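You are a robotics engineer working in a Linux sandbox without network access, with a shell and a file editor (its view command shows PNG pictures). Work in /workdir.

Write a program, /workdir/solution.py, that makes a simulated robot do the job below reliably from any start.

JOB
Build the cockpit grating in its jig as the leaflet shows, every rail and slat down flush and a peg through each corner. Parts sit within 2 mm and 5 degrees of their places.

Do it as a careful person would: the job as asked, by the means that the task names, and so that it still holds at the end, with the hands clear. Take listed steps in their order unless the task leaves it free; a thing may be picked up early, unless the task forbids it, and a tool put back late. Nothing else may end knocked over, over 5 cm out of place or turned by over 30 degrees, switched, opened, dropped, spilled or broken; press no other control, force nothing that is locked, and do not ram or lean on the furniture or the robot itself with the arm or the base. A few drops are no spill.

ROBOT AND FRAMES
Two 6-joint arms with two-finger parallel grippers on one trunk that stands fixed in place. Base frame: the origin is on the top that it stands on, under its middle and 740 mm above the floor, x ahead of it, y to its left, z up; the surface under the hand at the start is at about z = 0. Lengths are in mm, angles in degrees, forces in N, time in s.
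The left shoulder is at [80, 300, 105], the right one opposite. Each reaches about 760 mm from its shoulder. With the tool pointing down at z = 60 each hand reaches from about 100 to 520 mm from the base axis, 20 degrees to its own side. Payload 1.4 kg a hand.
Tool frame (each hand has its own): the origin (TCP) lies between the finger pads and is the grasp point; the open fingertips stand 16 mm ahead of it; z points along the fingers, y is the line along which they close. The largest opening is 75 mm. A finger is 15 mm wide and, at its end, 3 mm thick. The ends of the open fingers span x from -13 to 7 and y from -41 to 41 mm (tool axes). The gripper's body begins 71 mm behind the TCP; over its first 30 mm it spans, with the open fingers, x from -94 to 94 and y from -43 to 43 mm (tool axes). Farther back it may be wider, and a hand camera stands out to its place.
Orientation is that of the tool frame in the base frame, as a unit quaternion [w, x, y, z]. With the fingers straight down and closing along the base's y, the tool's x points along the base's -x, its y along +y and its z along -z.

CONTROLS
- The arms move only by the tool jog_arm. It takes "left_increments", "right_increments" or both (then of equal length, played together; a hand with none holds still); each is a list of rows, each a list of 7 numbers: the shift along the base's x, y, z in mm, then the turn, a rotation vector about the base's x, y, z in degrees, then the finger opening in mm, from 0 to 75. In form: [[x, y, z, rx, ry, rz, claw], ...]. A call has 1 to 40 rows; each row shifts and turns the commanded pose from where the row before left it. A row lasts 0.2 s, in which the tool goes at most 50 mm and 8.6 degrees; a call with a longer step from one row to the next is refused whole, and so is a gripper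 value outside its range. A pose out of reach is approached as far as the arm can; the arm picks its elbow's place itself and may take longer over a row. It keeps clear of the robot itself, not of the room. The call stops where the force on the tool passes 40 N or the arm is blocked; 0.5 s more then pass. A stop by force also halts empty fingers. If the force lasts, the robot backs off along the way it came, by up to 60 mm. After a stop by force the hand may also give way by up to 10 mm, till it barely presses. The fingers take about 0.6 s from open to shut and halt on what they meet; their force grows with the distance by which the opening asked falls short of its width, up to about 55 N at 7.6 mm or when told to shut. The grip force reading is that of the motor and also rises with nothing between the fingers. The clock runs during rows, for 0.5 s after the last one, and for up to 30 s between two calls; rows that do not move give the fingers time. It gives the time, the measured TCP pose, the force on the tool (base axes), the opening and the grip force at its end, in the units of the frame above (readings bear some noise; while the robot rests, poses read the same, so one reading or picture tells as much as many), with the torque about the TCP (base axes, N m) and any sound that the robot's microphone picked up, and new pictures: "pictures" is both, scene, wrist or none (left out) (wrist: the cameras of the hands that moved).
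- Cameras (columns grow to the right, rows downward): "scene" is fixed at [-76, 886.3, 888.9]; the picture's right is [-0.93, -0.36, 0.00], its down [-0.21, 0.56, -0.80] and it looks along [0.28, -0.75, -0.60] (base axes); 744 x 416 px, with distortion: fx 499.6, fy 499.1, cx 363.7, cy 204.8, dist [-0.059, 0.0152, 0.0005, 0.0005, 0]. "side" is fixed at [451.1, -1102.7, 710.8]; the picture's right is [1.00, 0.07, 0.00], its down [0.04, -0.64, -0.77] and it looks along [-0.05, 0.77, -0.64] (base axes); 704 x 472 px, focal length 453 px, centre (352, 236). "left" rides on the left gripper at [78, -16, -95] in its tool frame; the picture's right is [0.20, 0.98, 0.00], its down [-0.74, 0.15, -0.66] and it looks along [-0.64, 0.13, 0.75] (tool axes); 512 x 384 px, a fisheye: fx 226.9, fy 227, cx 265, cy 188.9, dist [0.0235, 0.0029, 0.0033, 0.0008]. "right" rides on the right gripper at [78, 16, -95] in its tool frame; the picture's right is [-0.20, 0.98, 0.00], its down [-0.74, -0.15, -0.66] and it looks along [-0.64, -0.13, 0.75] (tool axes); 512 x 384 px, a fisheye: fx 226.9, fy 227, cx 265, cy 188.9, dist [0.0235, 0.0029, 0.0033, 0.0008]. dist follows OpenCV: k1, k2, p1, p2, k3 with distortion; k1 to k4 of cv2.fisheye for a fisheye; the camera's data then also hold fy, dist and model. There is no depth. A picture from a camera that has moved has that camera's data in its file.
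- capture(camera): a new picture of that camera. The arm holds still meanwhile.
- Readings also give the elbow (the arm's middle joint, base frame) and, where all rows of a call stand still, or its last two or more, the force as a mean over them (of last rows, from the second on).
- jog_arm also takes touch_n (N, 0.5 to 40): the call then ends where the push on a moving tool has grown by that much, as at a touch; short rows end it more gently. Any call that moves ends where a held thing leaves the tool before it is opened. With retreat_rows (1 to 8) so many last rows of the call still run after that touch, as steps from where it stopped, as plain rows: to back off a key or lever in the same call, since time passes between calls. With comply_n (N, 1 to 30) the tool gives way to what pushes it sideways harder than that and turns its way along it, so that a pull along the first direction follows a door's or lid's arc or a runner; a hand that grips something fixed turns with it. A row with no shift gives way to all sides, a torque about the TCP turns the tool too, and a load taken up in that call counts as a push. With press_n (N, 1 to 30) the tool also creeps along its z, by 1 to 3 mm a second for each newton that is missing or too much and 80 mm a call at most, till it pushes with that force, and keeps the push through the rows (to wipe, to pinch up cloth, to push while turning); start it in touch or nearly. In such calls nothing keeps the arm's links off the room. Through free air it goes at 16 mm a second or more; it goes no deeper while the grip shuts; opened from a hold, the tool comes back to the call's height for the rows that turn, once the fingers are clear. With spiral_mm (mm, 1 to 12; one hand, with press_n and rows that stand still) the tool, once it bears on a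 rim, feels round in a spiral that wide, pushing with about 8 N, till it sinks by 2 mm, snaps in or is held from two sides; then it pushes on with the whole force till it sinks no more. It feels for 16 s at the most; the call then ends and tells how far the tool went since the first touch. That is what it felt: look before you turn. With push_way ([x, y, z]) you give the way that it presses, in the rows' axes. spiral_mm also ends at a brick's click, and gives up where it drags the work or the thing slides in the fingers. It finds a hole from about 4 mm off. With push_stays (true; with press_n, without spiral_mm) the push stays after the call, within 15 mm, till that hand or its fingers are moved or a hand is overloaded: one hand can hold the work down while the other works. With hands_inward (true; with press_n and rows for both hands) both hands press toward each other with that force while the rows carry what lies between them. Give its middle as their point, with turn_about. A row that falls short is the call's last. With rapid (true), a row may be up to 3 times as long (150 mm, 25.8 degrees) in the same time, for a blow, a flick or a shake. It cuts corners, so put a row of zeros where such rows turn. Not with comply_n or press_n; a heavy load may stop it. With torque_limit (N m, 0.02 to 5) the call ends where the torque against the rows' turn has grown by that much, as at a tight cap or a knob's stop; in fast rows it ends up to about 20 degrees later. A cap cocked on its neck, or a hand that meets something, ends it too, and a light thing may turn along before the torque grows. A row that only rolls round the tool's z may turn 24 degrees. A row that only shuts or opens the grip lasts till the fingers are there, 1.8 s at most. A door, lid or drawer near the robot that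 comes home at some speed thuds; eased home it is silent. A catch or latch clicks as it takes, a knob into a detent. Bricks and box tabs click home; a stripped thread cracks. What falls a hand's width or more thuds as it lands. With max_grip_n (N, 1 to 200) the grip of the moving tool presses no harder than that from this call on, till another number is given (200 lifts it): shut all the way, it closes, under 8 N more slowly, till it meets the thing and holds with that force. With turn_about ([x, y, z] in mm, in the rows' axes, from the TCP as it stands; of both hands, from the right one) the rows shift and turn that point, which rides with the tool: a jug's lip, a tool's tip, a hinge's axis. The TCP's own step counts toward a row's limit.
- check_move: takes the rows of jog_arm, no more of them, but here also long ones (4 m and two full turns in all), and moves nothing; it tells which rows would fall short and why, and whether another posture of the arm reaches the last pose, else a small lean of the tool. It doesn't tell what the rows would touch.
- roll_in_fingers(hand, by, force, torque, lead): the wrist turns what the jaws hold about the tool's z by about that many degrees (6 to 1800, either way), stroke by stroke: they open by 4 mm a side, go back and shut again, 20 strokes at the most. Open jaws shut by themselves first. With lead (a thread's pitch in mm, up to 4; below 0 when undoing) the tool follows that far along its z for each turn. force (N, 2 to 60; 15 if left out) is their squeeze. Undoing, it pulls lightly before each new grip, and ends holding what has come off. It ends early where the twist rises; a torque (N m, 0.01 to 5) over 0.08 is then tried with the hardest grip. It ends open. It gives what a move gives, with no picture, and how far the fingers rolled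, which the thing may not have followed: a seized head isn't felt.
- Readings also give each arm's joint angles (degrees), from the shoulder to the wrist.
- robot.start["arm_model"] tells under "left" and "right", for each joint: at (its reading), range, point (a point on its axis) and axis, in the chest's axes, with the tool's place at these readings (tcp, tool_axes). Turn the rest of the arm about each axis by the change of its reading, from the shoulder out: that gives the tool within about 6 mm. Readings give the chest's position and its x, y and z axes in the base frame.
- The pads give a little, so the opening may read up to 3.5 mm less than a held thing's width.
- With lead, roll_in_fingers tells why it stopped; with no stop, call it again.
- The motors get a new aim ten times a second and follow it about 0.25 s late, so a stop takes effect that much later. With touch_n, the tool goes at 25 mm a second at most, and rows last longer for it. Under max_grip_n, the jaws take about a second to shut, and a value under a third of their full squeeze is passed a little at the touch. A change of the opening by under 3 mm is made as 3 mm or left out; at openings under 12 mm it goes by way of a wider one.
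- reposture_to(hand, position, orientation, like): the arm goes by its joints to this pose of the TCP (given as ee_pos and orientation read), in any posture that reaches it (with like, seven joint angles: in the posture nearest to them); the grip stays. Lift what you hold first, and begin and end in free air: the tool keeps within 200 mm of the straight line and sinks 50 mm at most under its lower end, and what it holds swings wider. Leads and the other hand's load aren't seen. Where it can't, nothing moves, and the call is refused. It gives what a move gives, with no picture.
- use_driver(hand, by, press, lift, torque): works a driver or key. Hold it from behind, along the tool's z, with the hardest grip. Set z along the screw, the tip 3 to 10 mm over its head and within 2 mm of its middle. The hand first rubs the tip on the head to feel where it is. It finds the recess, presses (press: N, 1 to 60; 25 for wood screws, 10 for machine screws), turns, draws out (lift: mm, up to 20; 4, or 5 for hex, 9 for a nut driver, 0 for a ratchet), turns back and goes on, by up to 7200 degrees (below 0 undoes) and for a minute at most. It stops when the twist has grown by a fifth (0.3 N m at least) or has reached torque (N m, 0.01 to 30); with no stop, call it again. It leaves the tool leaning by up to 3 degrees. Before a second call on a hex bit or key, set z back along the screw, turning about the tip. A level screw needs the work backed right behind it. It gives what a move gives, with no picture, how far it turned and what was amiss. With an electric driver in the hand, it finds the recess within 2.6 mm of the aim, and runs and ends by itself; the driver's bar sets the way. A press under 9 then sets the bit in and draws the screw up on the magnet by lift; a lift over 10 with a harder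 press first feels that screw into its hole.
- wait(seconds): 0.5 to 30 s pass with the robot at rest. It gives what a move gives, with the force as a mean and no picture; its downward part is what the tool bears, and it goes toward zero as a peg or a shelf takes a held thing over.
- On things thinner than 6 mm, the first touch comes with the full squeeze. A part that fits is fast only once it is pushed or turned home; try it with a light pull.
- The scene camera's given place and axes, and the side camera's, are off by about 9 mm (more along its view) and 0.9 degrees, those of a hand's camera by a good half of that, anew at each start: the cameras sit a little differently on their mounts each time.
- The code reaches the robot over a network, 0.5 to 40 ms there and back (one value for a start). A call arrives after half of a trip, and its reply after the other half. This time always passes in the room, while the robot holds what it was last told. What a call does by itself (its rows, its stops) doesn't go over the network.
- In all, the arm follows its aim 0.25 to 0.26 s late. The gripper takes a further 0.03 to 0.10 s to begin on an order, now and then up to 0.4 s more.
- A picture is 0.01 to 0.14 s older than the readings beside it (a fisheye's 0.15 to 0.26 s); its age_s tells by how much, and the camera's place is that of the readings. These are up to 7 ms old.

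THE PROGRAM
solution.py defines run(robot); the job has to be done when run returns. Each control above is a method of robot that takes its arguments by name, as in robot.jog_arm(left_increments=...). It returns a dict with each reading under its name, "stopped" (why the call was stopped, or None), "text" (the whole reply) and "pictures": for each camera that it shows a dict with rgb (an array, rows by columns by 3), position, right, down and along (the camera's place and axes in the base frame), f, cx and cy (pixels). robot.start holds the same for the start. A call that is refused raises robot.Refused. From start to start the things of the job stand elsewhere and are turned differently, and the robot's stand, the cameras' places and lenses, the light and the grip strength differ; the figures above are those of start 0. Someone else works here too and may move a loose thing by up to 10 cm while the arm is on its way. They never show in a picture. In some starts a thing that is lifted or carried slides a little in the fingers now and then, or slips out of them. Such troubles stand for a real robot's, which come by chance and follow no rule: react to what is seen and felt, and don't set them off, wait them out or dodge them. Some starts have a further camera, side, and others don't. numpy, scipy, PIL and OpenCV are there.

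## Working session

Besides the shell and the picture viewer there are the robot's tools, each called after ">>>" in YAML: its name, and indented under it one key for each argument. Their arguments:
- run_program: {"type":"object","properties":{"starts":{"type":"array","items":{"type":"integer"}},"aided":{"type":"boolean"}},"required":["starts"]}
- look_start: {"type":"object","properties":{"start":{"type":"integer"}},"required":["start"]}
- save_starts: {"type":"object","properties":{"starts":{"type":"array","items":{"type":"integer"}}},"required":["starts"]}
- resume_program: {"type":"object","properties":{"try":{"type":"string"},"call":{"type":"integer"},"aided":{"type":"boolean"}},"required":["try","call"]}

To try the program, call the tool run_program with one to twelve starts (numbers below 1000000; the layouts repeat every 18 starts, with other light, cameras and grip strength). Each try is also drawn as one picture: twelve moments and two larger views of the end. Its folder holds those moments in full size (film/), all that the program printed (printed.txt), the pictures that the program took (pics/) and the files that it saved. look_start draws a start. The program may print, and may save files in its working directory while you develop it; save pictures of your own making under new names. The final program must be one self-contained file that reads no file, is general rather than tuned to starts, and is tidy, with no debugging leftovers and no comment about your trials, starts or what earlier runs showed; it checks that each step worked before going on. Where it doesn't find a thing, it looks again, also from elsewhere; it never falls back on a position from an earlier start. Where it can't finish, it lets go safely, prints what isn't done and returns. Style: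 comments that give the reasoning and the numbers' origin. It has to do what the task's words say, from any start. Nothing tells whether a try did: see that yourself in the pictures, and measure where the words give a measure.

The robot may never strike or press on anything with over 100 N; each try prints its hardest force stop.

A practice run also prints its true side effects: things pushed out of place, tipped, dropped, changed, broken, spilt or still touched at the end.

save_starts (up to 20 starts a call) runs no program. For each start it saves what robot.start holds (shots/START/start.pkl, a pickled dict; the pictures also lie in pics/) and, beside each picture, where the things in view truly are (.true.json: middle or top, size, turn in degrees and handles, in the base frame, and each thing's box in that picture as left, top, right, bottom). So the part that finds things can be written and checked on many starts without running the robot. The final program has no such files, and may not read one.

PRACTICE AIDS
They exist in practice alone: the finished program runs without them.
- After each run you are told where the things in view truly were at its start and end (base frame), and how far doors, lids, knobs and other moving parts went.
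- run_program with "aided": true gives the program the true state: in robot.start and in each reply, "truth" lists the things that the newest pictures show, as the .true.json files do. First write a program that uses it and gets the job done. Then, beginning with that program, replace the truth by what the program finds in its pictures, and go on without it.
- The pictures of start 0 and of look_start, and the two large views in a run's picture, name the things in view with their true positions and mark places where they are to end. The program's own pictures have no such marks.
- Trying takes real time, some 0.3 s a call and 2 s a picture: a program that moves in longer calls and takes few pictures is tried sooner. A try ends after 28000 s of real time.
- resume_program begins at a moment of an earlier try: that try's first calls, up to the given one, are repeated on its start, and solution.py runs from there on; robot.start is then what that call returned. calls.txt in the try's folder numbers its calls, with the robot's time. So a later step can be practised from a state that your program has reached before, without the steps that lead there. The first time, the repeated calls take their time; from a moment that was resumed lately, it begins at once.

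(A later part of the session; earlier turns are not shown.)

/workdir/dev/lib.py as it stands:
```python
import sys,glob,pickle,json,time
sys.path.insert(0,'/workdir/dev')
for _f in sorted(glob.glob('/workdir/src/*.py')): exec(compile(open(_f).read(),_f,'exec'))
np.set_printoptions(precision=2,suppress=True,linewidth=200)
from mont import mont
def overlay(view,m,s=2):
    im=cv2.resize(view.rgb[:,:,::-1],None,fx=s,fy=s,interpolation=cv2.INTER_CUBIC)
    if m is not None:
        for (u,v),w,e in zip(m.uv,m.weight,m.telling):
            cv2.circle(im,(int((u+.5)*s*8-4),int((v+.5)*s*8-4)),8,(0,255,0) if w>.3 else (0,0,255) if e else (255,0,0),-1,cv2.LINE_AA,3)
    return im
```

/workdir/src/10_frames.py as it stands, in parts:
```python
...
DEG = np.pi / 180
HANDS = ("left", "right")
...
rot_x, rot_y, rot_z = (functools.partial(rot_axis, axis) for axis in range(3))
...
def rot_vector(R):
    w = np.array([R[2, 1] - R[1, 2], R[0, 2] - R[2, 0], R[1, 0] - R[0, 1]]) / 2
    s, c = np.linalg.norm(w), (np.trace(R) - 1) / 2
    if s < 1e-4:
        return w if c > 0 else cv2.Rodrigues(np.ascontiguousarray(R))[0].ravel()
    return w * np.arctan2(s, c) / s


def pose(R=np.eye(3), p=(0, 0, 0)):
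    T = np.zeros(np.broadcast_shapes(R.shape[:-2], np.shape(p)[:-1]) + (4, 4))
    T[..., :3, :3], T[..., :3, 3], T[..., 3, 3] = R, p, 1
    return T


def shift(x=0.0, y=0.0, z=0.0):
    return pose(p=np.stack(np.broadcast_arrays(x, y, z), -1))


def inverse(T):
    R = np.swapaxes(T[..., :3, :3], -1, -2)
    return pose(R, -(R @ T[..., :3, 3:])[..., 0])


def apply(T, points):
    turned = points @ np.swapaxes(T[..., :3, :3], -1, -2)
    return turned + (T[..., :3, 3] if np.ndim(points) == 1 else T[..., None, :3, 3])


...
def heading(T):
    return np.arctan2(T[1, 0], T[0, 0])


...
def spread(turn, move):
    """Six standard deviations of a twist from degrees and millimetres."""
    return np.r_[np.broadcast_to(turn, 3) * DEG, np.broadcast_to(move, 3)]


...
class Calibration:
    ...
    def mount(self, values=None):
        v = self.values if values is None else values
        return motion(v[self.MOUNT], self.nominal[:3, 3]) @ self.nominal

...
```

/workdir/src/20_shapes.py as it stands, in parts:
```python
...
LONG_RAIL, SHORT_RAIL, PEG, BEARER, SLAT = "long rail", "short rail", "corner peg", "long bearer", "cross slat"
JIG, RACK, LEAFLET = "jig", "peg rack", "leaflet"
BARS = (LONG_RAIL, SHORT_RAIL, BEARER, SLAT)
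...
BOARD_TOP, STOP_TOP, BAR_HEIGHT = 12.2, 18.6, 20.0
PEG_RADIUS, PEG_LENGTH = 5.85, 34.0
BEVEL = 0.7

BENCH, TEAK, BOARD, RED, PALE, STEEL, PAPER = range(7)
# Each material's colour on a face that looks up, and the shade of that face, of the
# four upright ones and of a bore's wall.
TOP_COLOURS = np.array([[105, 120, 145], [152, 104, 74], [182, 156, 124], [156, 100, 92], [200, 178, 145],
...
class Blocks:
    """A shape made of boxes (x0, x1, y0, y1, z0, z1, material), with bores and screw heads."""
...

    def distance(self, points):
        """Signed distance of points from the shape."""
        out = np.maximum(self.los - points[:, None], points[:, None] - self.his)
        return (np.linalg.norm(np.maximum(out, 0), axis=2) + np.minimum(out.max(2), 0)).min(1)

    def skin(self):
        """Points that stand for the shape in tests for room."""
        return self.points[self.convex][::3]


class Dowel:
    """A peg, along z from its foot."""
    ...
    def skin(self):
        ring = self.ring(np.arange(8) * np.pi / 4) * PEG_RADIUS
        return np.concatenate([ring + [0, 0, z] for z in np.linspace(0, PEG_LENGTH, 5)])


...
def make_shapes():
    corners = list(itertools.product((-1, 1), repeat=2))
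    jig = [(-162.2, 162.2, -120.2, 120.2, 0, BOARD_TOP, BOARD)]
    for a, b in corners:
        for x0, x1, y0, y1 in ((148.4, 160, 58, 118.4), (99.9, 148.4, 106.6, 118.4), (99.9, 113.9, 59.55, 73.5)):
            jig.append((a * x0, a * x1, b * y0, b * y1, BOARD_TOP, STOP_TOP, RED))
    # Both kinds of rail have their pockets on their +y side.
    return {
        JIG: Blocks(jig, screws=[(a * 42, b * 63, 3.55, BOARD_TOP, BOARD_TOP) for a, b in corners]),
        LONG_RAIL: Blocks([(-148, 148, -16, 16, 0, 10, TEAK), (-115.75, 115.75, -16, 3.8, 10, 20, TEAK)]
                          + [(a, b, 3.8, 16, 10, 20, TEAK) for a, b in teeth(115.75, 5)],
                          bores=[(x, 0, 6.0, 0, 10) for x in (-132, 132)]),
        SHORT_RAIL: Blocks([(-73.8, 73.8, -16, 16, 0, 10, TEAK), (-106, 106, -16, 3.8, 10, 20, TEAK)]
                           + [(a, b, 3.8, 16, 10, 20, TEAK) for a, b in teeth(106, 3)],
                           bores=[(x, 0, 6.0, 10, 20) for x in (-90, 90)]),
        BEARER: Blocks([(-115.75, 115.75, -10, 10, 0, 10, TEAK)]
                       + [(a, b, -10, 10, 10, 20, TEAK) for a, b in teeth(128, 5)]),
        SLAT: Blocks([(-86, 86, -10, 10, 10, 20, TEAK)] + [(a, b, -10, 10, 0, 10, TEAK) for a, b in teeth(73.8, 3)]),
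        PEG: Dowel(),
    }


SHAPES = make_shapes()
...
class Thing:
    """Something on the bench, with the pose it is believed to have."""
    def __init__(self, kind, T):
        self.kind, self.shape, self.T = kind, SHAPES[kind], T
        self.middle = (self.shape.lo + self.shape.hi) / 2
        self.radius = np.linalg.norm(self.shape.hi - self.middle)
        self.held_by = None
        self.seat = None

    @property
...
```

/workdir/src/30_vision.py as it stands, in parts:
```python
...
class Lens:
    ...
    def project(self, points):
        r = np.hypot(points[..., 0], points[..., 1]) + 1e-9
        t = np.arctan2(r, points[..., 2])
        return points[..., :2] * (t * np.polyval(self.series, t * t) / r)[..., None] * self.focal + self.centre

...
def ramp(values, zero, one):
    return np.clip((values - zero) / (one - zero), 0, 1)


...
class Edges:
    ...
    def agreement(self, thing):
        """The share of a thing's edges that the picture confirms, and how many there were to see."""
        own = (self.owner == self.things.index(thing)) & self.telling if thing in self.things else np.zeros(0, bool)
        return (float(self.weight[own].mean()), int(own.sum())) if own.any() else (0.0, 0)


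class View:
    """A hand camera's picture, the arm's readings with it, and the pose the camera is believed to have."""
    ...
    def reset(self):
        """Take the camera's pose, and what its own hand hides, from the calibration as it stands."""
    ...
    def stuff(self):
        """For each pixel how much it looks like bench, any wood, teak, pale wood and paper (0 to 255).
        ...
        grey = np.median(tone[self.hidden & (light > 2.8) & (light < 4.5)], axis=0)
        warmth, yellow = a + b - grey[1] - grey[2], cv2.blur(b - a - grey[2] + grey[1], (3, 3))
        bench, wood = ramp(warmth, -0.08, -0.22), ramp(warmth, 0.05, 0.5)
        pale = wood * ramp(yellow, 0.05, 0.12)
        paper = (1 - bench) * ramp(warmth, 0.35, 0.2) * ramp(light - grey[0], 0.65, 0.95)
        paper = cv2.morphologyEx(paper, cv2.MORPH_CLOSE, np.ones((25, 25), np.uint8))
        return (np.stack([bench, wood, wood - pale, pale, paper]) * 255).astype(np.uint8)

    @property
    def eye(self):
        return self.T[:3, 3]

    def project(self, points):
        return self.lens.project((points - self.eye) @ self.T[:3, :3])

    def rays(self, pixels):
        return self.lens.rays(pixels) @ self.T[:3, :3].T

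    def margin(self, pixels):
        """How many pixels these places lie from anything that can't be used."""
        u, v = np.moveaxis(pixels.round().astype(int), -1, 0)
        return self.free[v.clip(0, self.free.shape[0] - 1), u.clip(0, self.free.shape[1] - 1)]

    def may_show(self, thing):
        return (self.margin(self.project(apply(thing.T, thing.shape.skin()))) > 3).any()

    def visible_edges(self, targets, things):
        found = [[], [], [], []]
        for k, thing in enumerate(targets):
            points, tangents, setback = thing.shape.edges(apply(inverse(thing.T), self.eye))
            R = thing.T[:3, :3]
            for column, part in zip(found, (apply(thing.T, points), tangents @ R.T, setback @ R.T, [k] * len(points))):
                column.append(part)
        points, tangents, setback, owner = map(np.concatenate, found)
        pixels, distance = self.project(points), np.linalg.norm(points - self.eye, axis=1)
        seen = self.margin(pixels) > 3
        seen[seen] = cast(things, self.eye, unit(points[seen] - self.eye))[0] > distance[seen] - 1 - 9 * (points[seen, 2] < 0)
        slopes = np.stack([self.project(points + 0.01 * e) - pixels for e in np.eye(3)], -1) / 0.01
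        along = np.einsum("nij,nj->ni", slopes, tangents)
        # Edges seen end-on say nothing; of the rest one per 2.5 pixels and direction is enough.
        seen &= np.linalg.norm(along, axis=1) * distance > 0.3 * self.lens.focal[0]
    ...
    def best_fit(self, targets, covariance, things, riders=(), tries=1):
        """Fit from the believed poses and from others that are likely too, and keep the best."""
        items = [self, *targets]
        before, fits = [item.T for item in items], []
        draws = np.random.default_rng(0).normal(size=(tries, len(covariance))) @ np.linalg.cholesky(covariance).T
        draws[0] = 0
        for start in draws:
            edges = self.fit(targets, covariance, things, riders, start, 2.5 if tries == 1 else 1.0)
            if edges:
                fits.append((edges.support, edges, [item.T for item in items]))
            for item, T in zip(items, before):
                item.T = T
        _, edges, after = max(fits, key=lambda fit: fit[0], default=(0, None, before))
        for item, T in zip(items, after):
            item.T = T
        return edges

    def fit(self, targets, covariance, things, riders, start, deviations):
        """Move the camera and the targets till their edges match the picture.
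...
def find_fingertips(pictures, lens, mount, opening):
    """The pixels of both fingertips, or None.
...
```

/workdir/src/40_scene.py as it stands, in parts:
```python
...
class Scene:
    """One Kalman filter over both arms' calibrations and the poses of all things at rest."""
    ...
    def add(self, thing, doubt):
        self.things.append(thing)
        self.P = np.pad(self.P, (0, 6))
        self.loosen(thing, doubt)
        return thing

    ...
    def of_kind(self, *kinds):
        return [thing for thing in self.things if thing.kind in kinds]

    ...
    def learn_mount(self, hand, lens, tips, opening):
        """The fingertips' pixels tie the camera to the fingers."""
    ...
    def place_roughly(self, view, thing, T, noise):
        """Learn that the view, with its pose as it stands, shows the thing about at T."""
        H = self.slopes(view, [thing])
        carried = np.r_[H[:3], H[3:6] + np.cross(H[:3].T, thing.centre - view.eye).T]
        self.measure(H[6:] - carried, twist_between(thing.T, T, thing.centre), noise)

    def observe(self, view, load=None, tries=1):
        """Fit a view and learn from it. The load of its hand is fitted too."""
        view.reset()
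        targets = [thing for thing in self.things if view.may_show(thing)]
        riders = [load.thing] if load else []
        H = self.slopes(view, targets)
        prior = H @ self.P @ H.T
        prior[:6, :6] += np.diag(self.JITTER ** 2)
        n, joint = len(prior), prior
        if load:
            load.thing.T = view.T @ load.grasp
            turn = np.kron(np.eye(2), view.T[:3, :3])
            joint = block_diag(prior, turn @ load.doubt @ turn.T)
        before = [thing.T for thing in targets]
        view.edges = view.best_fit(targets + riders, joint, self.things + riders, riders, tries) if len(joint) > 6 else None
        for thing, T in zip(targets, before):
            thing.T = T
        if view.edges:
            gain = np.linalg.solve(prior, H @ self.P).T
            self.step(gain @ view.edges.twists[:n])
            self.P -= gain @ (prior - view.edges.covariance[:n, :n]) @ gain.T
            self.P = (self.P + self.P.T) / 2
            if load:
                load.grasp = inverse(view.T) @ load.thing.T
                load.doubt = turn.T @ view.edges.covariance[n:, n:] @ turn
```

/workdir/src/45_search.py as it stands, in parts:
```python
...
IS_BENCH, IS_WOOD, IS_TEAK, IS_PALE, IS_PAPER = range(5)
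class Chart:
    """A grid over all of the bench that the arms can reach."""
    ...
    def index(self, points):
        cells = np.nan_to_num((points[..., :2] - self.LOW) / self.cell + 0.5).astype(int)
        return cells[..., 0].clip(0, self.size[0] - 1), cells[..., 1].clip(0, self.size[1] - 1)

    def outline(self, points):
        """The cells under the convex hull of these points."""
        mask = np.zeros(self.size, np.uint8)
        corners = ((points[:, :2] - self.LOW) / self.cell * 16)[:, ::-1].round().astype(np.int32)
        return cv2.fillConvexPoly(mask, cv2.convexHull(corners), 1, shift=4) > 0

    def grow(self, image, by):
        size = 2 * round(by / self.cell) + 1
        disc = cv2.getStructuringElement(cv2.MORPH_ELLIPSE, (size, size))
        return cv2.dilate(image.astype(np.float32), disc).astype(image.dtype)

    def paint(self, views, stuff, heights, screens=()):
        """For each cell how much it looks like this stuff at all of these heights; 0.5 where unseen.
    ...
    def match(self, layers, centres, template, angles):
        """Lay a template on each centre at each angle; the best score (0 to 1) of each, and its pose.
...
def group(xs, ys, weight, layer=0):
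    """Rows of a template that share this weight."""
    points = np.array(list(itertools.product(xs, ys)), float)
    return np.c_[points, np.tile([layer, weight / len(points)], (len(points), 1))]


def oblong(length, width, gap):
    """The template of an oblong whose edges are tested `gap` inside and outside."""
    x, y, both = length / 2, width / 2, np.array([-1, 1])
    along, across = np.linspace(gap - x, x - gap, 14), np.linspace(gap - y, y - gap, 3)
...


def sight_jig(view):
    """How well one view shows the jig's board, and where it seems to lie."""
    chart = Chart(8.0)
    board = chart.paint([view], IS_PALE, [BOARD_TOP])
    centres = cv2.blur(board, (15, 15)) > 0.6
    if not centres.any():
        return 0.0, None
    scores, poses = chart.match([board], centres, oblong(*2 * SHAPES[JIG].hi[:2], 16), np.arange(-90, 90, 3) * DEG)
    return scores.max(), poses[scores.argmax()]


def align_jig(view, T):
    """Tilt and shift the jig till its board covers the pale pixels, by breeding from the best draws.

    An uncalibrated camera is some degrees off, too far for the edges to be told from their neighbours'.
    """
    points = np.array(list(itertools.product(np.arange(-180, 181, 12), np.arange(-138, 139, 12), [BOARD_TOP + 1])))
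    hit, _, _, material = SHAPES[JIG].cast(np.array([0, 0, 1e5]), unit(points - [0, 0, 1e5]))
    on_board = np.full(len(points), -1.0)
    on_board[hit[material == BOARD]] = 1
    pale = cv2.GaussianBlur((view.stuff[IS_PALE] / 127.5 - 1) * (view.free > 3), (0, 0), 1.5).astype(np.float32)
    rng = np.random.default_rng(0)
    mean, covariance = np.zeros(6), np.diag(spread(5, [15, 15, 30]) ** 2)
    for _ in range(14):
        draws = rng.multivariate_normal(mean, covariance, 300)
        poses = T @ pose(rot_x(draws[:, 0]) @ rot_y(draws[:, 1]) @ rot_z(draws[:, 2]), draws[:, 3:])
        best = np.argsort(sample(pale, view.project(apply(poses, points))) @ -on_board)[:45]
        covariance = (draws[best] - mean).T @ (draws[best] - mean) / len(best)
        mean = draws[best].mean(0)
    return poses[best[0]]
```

View /workdir/dev/a.png

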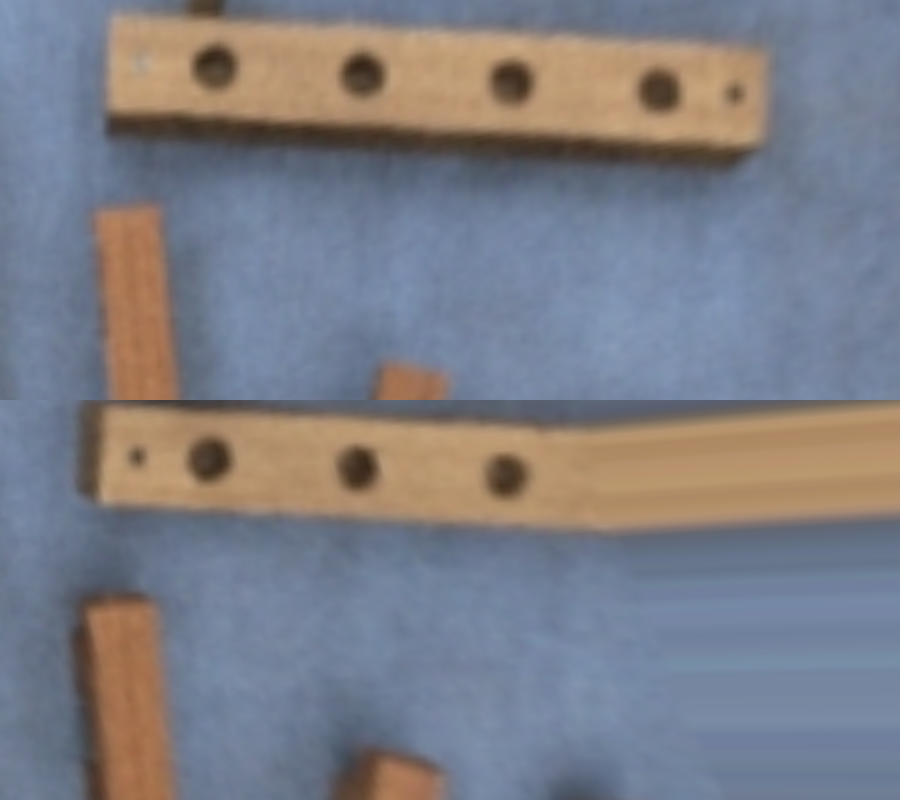

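```bash
cd /workdir
python - <<'E'
s=open('src/20_shapes.py').read()
s=s.replace('''        PEG: Dowel(),
''','''        PEG: Dowel(),
        RACK: Blocks([(-100, 100, -15, 15, 0, 20, PALE)], bores=[(x, 0, 6.5, 0, 20) for x in RACK_HOLES]),
        LEAFLET: Blocks([(0, 2, -210, 210, 0, 297, PAPER)]),
''')
s=s.replace('''BEVEL = 0.7
''','''BEVEL = 0.7
RACK_HOLES, RACK_FLOOR = (-67.5, -22.5, 22.5, 67.5), 6.0
LEAFLET_LEAN = pose(rot_y(32 * DEG))
KIT = {LONG_RAIL: 2, SHORT_RAIL: 2, PEG: 4, BEARER: 3, SLAT: 5, RACK: 1, LEAFLET: 1}
''')
s=s.replace('''        self.held_by = None
        self.seat = None
''','''        self.seat = None
''')
s=s.replace('''    def distance(self, points):
        return self.shape.distance(apply(inverse(self.T), points))
''','''    @property
    def corners(self):
        return apply(self.T, box_corners(self.shape))

    def distance(self, points):
        return self.shape.distance(apply(inverse(self.T), points))


def box_corners(shape):
    return np.array(list(itertools.product(*zip(shape.lo, shape.hi))))


def resting_poses(kind):
    """The ways in which a thing can lie on level ground with its middle over the origin, upright first."""
    shape = SHAPES[kind]
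    if kind == PEG:
        turns = [np.eye(3), rot_y(np.pi / 2)]
    elif kind in BARS:
        ends = (0, np.pi) if kind in (LONG_RAIL, SHORT_RAIL) else (0,)
        turns = [rot_z(end) @ rot_x(k * np.pi / 2) for k in range(4) for end in ends]
    else:
        turns = [np.eye(3)]
    boxes = [box_corners(shape) @ R.T for R in turns]
    return [pose(R, -np.r_[box.mean(0)[:2], box[:, 2].min()]) for R, box in zip(turns, boxes)]
''')
open('src/20_shapes.py','w').write(s)

s=open('src/30_vision.py').read()
s=s.replace('''        draws[0] = 0
        for start in draws:
            edges = self.fit(targets, covariance, things, riders, start, 2.5 if tries == 1 else 1.0)''','''        draws[:2] = 0
        for k, start in enumerate(draws):
            edges = self.fit(targets, covariance, things, riders, start, 1.2 if k else 2.5)''')
s=s.replace('''    def may_show(self, thing):
        return (self.margin(self.project(apply(thing.T, thing.shape.skin()))) > 3).any()
''','''    def sight_of(self, thing):
        """How well the view can show a thing: the share of it in the picture, over its distance squared."""
        points = apply(thing.T, thing.shape.skin())
        return np.mean((self.margin(self.project(points)) > 3) * 300 ** 2 / ((points - self.eye) ** 2).sum(1))
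''')
open('src/30_vision.py','w').write(s)
s=open('src/40_scene.py').read()
s=s.replace("if view.may_show(thing)]","if view.sight_of(thing) > 0.02]")
s=s.replace('''        if view.edges:
            gain =''','''        if view.edges and view.edges.support > 0:
            gain =''')
s=s.replace('''                load.doubt = turn.T @ view.edges.covariance[n:, n:] @ turn
''','''                load.doubt = turn.T @ view.edges.covariance[n:, n:] @ turn
            return True
        return False
''').replace('''"""Fit a view and learn from it. The load of its hand is fitted too."""''','''"""Fit a view, the load of its hand included, and learn from it if it bears the belief out."""''')
open('src/40_scene.py','w').write(s)

s=open('src/45_search.py').read()
a=s.index("    points = np.array(list(itertools.product(np.arange(-180");
s=s[:a]+'''    v, u = (k * 5 for k in np.nonzero(view.free[::5, ::5] > 3))
    rays = view.rays(np.c_[u, v])

    def inside(poses, rays):
        """How far within the board's outline each ray meets its plane."""
        eye, rays = apply(inverse(poses), view.eye)[..., None, :], rays @ poses[..., :3, :3]
        at = eye + rays * (BOARD_TOP - eye[..., 2:]) / np.minimum(rays[..., 2:], -1e-3)
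        return (SHAPES[JIG].hi[:2] - np.abs(at[..., :2])).min(-1)

    near = np.abs(inside(T, rays)) < 60
    pale = view.stuff[IS_PALE][v[near], u[near]] / 255 - 0.4
    rng = np.random.default_rng(0)
    scale = spread(5, [20, 20, 25])
    mean, covariance = np.zeros(6), np.diag(scale ** 2)
    for _ in range(14):
        draws = rng.multivariate_normal(mean, covariance, 300)
        poses = T @ pose(rot_x(draws[:, 0]) @ rot_y(draws[:, 1]) @ rot_z(draws[:, 2]), draws[:, 3:])
        best = np.argsort(((draws / scale) ** 2).sum(1) - ramp(inside(poses, rays[near]), -5, 5) @ pale)[:45]
        covariance = (draws[best] - mean).T @ (draws[best] - mean) / len(best)
        mean = draws[best].mean(0)
    return poses[best[0]]


ON_THE_BENCH = spread([0.03, 0.03, 2.5], [3, 3, 0.1])


def calibrate_on_jig(scene, views):
    """Find the jig and, from it, both arms' errors. False if no view shows it well."""
    sightings = [sight_jig(view) for view in views]
    for k in np.argsort([-score for score, _ in sightings]):
        view, (score, T) = views[k], sightings[k]
        if score < 0.72:
            break
        T = align_jig(view, T)
        trial = Thing(JIG, T)
        if confirm(scene, [view], trial, spread(1.5, [4, 4, 10])) < 0.5:
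            continue
        if not scene.of_kind(JIG):
            scene.add(Thing(JIG, pose(rot_z(heading(T)), T[:3, 3] * [1, 1, 0])), ON_THE_BENCH * [1, 1, 10, 30, 30, 1])
        jig, = scene.of_kind(JIG)
        seen = inverse(view.T) @ trial.T @ pose(rot_z(np.pi * (trial.T[:3, 0] @ jig.T[:3, 0] < 0)))
        for _ in range(2):
            view.reset()
            scene.place_roughly(view, jig, view.T @ seen, spread(2.0, 8.0))
        scene.observe(view, tries=2)
    return bool(scene.of_kind(JIG))


def confirm(scene, views, thing, doubt):
    """Fit a supposed thing to the views that show it best; the share of its edges that they bear out."""
    covariance, matched, count = np.diag(doubt ** 2), 0.0, 0
    others = [other for other in scene.things if other.kind != JIG or thing.kind != JIG]
    for view in sorted(views, key=lambda view: -view.sight_of(thing))[:3]:
        T = view.T
        edges = view.best_fit([thing], block_diag(np.diag(spread(0.1, 0.7) ** 2), covariance), [*others, thing])
        view.T = T
        if edges:
            covariance = edges.covariance[6:, 6:]
            share, n = edges.agreement(thing)
            matched, count = matched + share * n, count + n
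    return matched / (count + 5)


def find_leaflet(scene, views):
    """The card leans back, so its template has a row of points on each of several levels."""
    chart, levels = Chart(8.0), np.array([12, 60, 110, 160])
    layers = [chart.paint(views, IS_PAPER, [z]) for z in levels] + [chart.paint(views, IS_BENCH, [0])]
    half, back = SHAPES[LEAFLET].hi[1], levels * LEAFLET_LEAN[0, 2] / LEAFLET_LEAN[2, 2]
    along, beside = np.linspace(15 - half, half - 15, 12), np.array([-20 - half, 20 + half])
    template = np.concatenate([group([x], ys, weight, k) for k, x in enumerate(back)
                               for ys, weight in ((along, 1), (beside, -0.7))]
                              + [group([-12], along, 1, len(levels)), group([12], along, -1, len(levels))])
    centres = (layers[0] > 0.5) & chart.grow(layers[-1] > 0.6, 30)
    if centres.any():
        scores, poses = chart.match(layers, centres, template, np.arange(0, 360, 3) * DEG)
        leaflet = Thing(LEAFLET, poses[scores.argmax()] @ LEAFLET_LEAN)
        if scores.max() > 0.68:
            confirm(scene, views, leaflet, spread(2, [6, 6, 3]))
            scene.add(leaflet, spread(1, 3))


def find_parts(scene, views, absent):
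    """Look for the things that `absent` counts by kind in what the known things leave unexplained."""
    chart, screens = Chart(2.5), scene.of_kind(LEAFLET)
    jig, = scene.of_kind(JIG)
    board = chart.outline(jig.corners)
    # The neighbouring benches hold wooden things too, but they don't lie on blue.
    at_hand = chart.grow(chart.paint(views, IS_BENCH, [0], screens) > 0.6, 20) | board

    def search(kinds, stuff, heights, least):
        kinds = [kind for kind in kinds if absent[kind]]
        if not kinds:
            return
        layer = chart.paint(views, stuff, heights, screens)
        taken = np.any([chart.outline(thing.corners) for thing in scene.things
                        if stuff == IS_WOOD or thing.kind != JIG] + [~at_hand], axis=0)
        taken = chart.grow(taken, 3)
        layer[taken] = np.minimum(layer[taken], 0.4)
        centres, found = (layer > 0.45) & ~taken, []
        for kind in kinds if centres.any() else ():
            rests = resting_poses(kind)[:1] if max(heights) > BAR_HEIGHT else resting_poses(kind)[kind == PEG:]
            sizes = [tuple(np.ptp(apply(T, box_corners(SHAPES[kind])), axis=0)[:2].round()) for T in rests]
            for size in set(sizes):
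                gap = 4.0 if size[1] > 15 else 3.0
                template = oblong(*size, gap) if size[0] > size[1] else disc(size[0] / 2)
                scores, poses = chart.match([layer], centres, template, np.arange(0, 180, 2.5) * DEG)
                options = [T for T, own in zip(rests, sizes) if own == size]
                found += [(score, kind, T, options) for score, T in zip(scores, poses) if score > least]
        for score, kind, T, options in sorted(found, key=lambda entry: -entry[0]):
            at = chart.index(T[:3, 3])
            if taken[at] or not absent[kind]:
                continue
            trials = [Thing(kind, shift(z=BOARD_TOP * board[at]) @ T @ rest) for rest in options]
            taken |= chart.grow(chart.outline(trials[0].corners), 8)
            shares = [confirm(scene, views, trial, ON_THE_BENCH) + 0.04 * (trial.T[2, 2] > 0.9) for trial in trials]
            print(kind, round(score, 2), T[:2, 3], np.array(shares))
            if max(shares) > 0.35:
                scene.add(trials[np.argmax(shares)], ON_THE_BENCH)
                absent[kind] -= 1

    search(BARS, IS_TEAK, (5, 15), 0.7)
    search([RACK], IS_WOOD, (5, 15), 0.75)
    search([PEG], IS_WOOD, (7, 17, 27), 0.62)
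    search([PEG], IS_WOOD, (6,), 0.7)
'''
s=s.replace('''def sight_jig(view):''','''def disc(radius):
    ring = Dowel.ring(np.arange(8) * np.pi / 4)[:, :2]
    return np.concatenate([np.c_[ring * radius * share, np.tile([0, weight], (8, 1))]
                           for share, weight in ((0, 0.5), (0.45, 1), (1.7, -1.2))])


def sight_jig(view):''')
open('src/45_search.py','w').write(s)
E
cat > dev/t15.py <<'E'
exec(open('/workdir/dev/lib.py').read())
import layouts
def load(f):
    scene=Scene();S=pickle.load(open(f,'rb'))
    return scene,[View(s['picture'],scene.calibrations[s['hand']],s['q'],s['way'],s['opening']) for s in S]
def boot(scene,views):
    for h in HANDS:
        own=[v for v in views if v.calibration.hand==h];c=scene.calibrations[h]
        tips=find_fingertips([v.rgb for v in own],own[0].lens,c.mount(),own[0].opening)
        if tips is not None: scene.learn_mount(h,own[0].lens,tips,own[0].opening)
        for v in own: v.reset()
    t=time.time();calibrate_on_jig(scene,views);jig,=scene.of_kind(JIG)
    for v in sorted(views,key=lambda v:-v.sight_of(jig)): scene.observe(v,tries=2)
    for v in views: v.reset()
    print('jig',jig.T[:2,3],['%.2f/%d'%v.edges.agreement(jig) for v in views if v.edges],time.time()-t)
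    find_leaflet(scene,views);L=scene.of_kind(LEAFLET)[0];print('leaflet',L.T[:3,3],rot_vector(L.T[:3,:3])/DEG,time.time()-t)
    find_parts(scene,views,dict(KIT));print(time.time()-t)
    return jig
if __name__=='__main__':
  for n in (0,6,10):
    scene,views=load(f'runs/016_start{n}/survey.pkl');jig=boot(scene,views)
E
python dev/t15.py
```

```text
jig [ 387.17 -191.03] ['0.88/184', '0.88/357', '0.88/270', '0.74/152', '0.76/133', '0.93/76', '0.91/431', '0.80/99', '0.91/298', '0.88/501', '0.79/433'] 4.442502737045288
leaflet [ 570.6  -129.99    5.64] [ 0.78 30.02 -3.06] 4.7532899379730225
cross slat 0.98 [ 377.5 -467.5] [0.93 0.5  0.59 0.51]
cross slat 0.97 [ 442.5 -422.5] [0.91 0.5  0.54 0.58]
long bearer 0.97 [477.5 200. ] [0.96 0.59 0.63 0.52]
cross slat 0.97 [ 432.5 -702.5] [0.84 0.46 0.4  0.48]
long bearer 0.97 [490. 135.] [0.99 0.57 0.78 0.57]
short rail 0.95 [ 302.5 -487.5] [0.71 0.87 0.69 0.69]
cross slat 0.95 [ 522.5 -407.5] [0.78 0.42 0.38 0.45]
long bearer 0.94 [312.5 310. ] [0.94 0.46 0.4  0.56]
long rail 0.93 [357.5 -30. ] [0.64 0.88 0.46 0.55]
cross slat 0.91 [ 747.5 -490. ] [0.67 0.53 0.37 0.43]
long rail 0.9 [390.   42.5] [0.67 0.92 0.57 0.59]
short rail 0.9 [ 155.  -487.5] [0.7  0.9  0.4  0.51]
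peg rack 0.95 [ 455. -595.] [0.94]
corner peg 0.91 [ 385.  -622.5] [0.71]
corner peg 0.89 [ 630. -885.] [0.08]
corner peg 0.87 [ 235. -615.] [0.86]
corner peg 0.86 [ 210.  -277.5] [0.9]
corner peg 0.86 [ 572.5 -885. ] [0.06]
corner peg 0.84 [ 590. -885.] [0.04]
corner peg 0.84 [ 660. -885.] [0.04]
corner peg 0.84 [ 610. -885.] [0.05]
corner peg 0.83 [ 542.5 -657.5] [0.9]
13.648015975952148
jig [ 396.26 -291.43] ['0.68/89', '0.75/548', '0.82/148', '0.73/392', '0.23/75', '0.76/441', '0.81/498'] 3.4039247035980225
leaflet [ 610.22 -291.91    2.02] [-0.31 29.25 -0.81] 3.6894469261169434
cross slat 0.92 [ 492.5 -825. ] [0.82 0.48 0.34 0.48]
cross slat 0.92 [ 490.  -497.5] [0.8  0.47 0.46 0.52]
long bearer 0.89 [440. 230.] [0.89 0.52 0.59 0.51]
long bearer 0.87 [397.5 110. ] [0.95 0.5  0.61 0.54]
cross slat 0.87 [ 390. -565.] [0.88 0.45 0.5  0.52]
long bearer 0.83 [367.5  50. ] [0.94 0.54 0.46 0.49]
short rail 0.83 [ 277.5 -535. ] [0.84 0.71 0.69 0.7 ]
long rail 0.82 [297.5 -40. ] [0.63 0.9  0.61 0.65]
short rail 0.81 [  97.5 -457.5] [0.19 0.17 0.21 0.21]
cross slat 0.8 [ 695. -690.] [0.72 0.48 0.34 0.42]
cross slat 0.79 [  97.5 -987.5] [0.1  0.06 0.06 0.02]
long rail 0.79 [ 422.5 -145. ] [0.26 0.31 0.31 0.35]
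cross slat 0.78 [ 552.5 -515. ] [0.87 0.46 0.37 0.49]
short rail 0.74 [ 262.5 -990. ] [0.13 0.14 0.17 0.15]
short rail 0.72 [ 437.5 -987.5] [0.1  0.12 0.19 0.12]
short rail 0.7 [  97.5 -437.5] [0.23 0.23 0.21 0.26]
peg rack 0.96 [ 467.5 -695. ] [0.93]
corner peg 0.97 [ 445. -455.] [0.87]
corner peg 0.9 [ 372.5 -775. ] [0.85]
corner peg 0.89 [  70. -510.] [0.74]
corner peg 0.89 [ 635.  -537.5] [0.76]
12.888540983200073
jig [383.29 208.83] ['0.88/132', '0.72/103', '0.79/463', '0.89/114', '0.79/322', '0.75/476', '0.75/456', '0.78/203', '0.81/536', '0.86/252', '0.82/184', '0.81/139'] 4.542279243469238
leaflet [588.   212.09   5.23] [ 0.27 29.99  0.36] 4.860377788543701
cross slat 0.98 [342.5 -40. ] [0.98 0.56 0.61 0.52]
long bearer 0.97 [390. 570.] [0.94 0.52 0.53 0.51]
long bearer 0.97 [377.5 512.5] [0.95 0.51 0.55 0.53]
cross slat 0.96 [555. -45.] [0.86 0.44 0.32 0.43]
cross slat 0.95 [452.5 -25. ] [0.98 0.51 0.57 0.55]
cross slat 0.95 [517.5 -40. ] [0.88 0.44 0.38 0.42]
long rail 0.93 [255. 440.] [0.91 0.69 0.74 0.65]
cross slat 0.92 [ 680.  -107.5] [0.87 0.49 0.4  0.52]
long bearer 0.91 [472.5 712.5] [0.88 0.65 0.38 0.41]
short rail 0.85 [142.5  55. ] [0.41 0.36 0.45 0.5 ]
short rail 0.84 [235. -10.] [0.82 0.71 0.7  0.72]
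long rail 0.84 [405. 360.] [0.25 0.27 0.26 0.35]
peg rack 0.99 [ 455. -195.] [0.86]
corner peg 0.94 [ 570.  -247.5] [0.89]
corner peg 0.91 [ 392.5 -267.5] [0.88]
corner peg 0.89 [  410.  -1067.5] [0.34]
corner peg 0.87 [  327.5 -1070. ] [0.22]
corner peg 0.86 [ 245.  -822.5] [0.17]
corner peg 0.86 [ 277.5 -882.5] [0.1]
corner peg 0.86 [ 277.5 -822.5] [0.13]
corner peg 0.85 [ 245.  -882.5] [0.19]
corner peg 0.84 [  407.5 -1147.5] [0.1]
corner peg 0.83 [ 275. -945.] [0.12]
corner peg 0.82 [397.5 -52.5] [0.92]
corner peg 0.82 [  250. -1005.] [0.15]
corner peg 0.82 [ 247.5 -945. ] [0.17]
corner peg 0.82 [  327.5 -1087.5] [0.1]
corner peg 0.81 [  275.  -1002.5] [0.11]
corner peg 0.81 [  342.5 -1147.5] [0.05]
corner peg 0.81 [ 342.5 -997.5] [0.15]
corner peg 0.79 [  412.5 -1085. ] [0.06]
corner peg 0.79 [  325.  -1147.5] [0.05]
corner peg 0.79 [ 342.5 -920. ] [0.15]
corner peg 0.78 [  397.5 -1125. ] [0.05]
corner peg 0.78 [112.5 -30. ] [0.14]
corner peg 0.78 [ 370. -905.] [0.29]
corner peg 0.77 [  360.  -1147.5] [0.04]
corner peg 0.77 [120.   32.5] [0.17]
corner peg 0.77 [117.5   7.5] [0.18]
corner peg 0.77 [115.  -12.5] [0.14]
corner peg 0.77 [  442.5 -1000. ] [0.15]
corner peg 0.77 [ 547.5 -315. ] [0.88]
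15.009992361068726
```

```bash
cd /workdir; ls; ls src dev runs; wc -l src/*.py
```

```text
dev
pics
runs
shots
solution.py
src
start0
dev:
a.png
b.png
ba4.pkl
base0.py
boot0.pkl
build.py
col.py
kin.py
layouts.png
layouts.py
lib.py
mock.py
mockrun
mont.py
t1.py
t10.py
t11.py
t12.py
t13.py
t14.py
t15.py
t16.py
t2.py
t3.py
t4.py
t5.py
t6.py
t7.py
t8.py
t9.py
up.py
vis0.py
vis1.py
x1.py
x2.py
x3.py
x4.py
x5.py
x6.py
x7.py
x8.py
x9.py
x_base.py

runs:
002_start0
003_start0
004_start0
005_start0
006_start1
007_start1
008_start0
009_start0
010_start0
011_start0
012_start0
013_start0
014_start0
015_start0
016_start0
016_start10
016_start6
017_start0
018_start0
019_start0
020_start0
021_start0

src:
10_frames.py
20_shapes.py
30_vision.py
40_scene.py
45_search.py
50_arm.py
  232 src/10_frames.py
  241 src/20_shapes.py
  330 src/30_vision.py
  107 src/40_scene.py
  230 src/45_search.py
   89 src/50_arm.py
 1229 total
```

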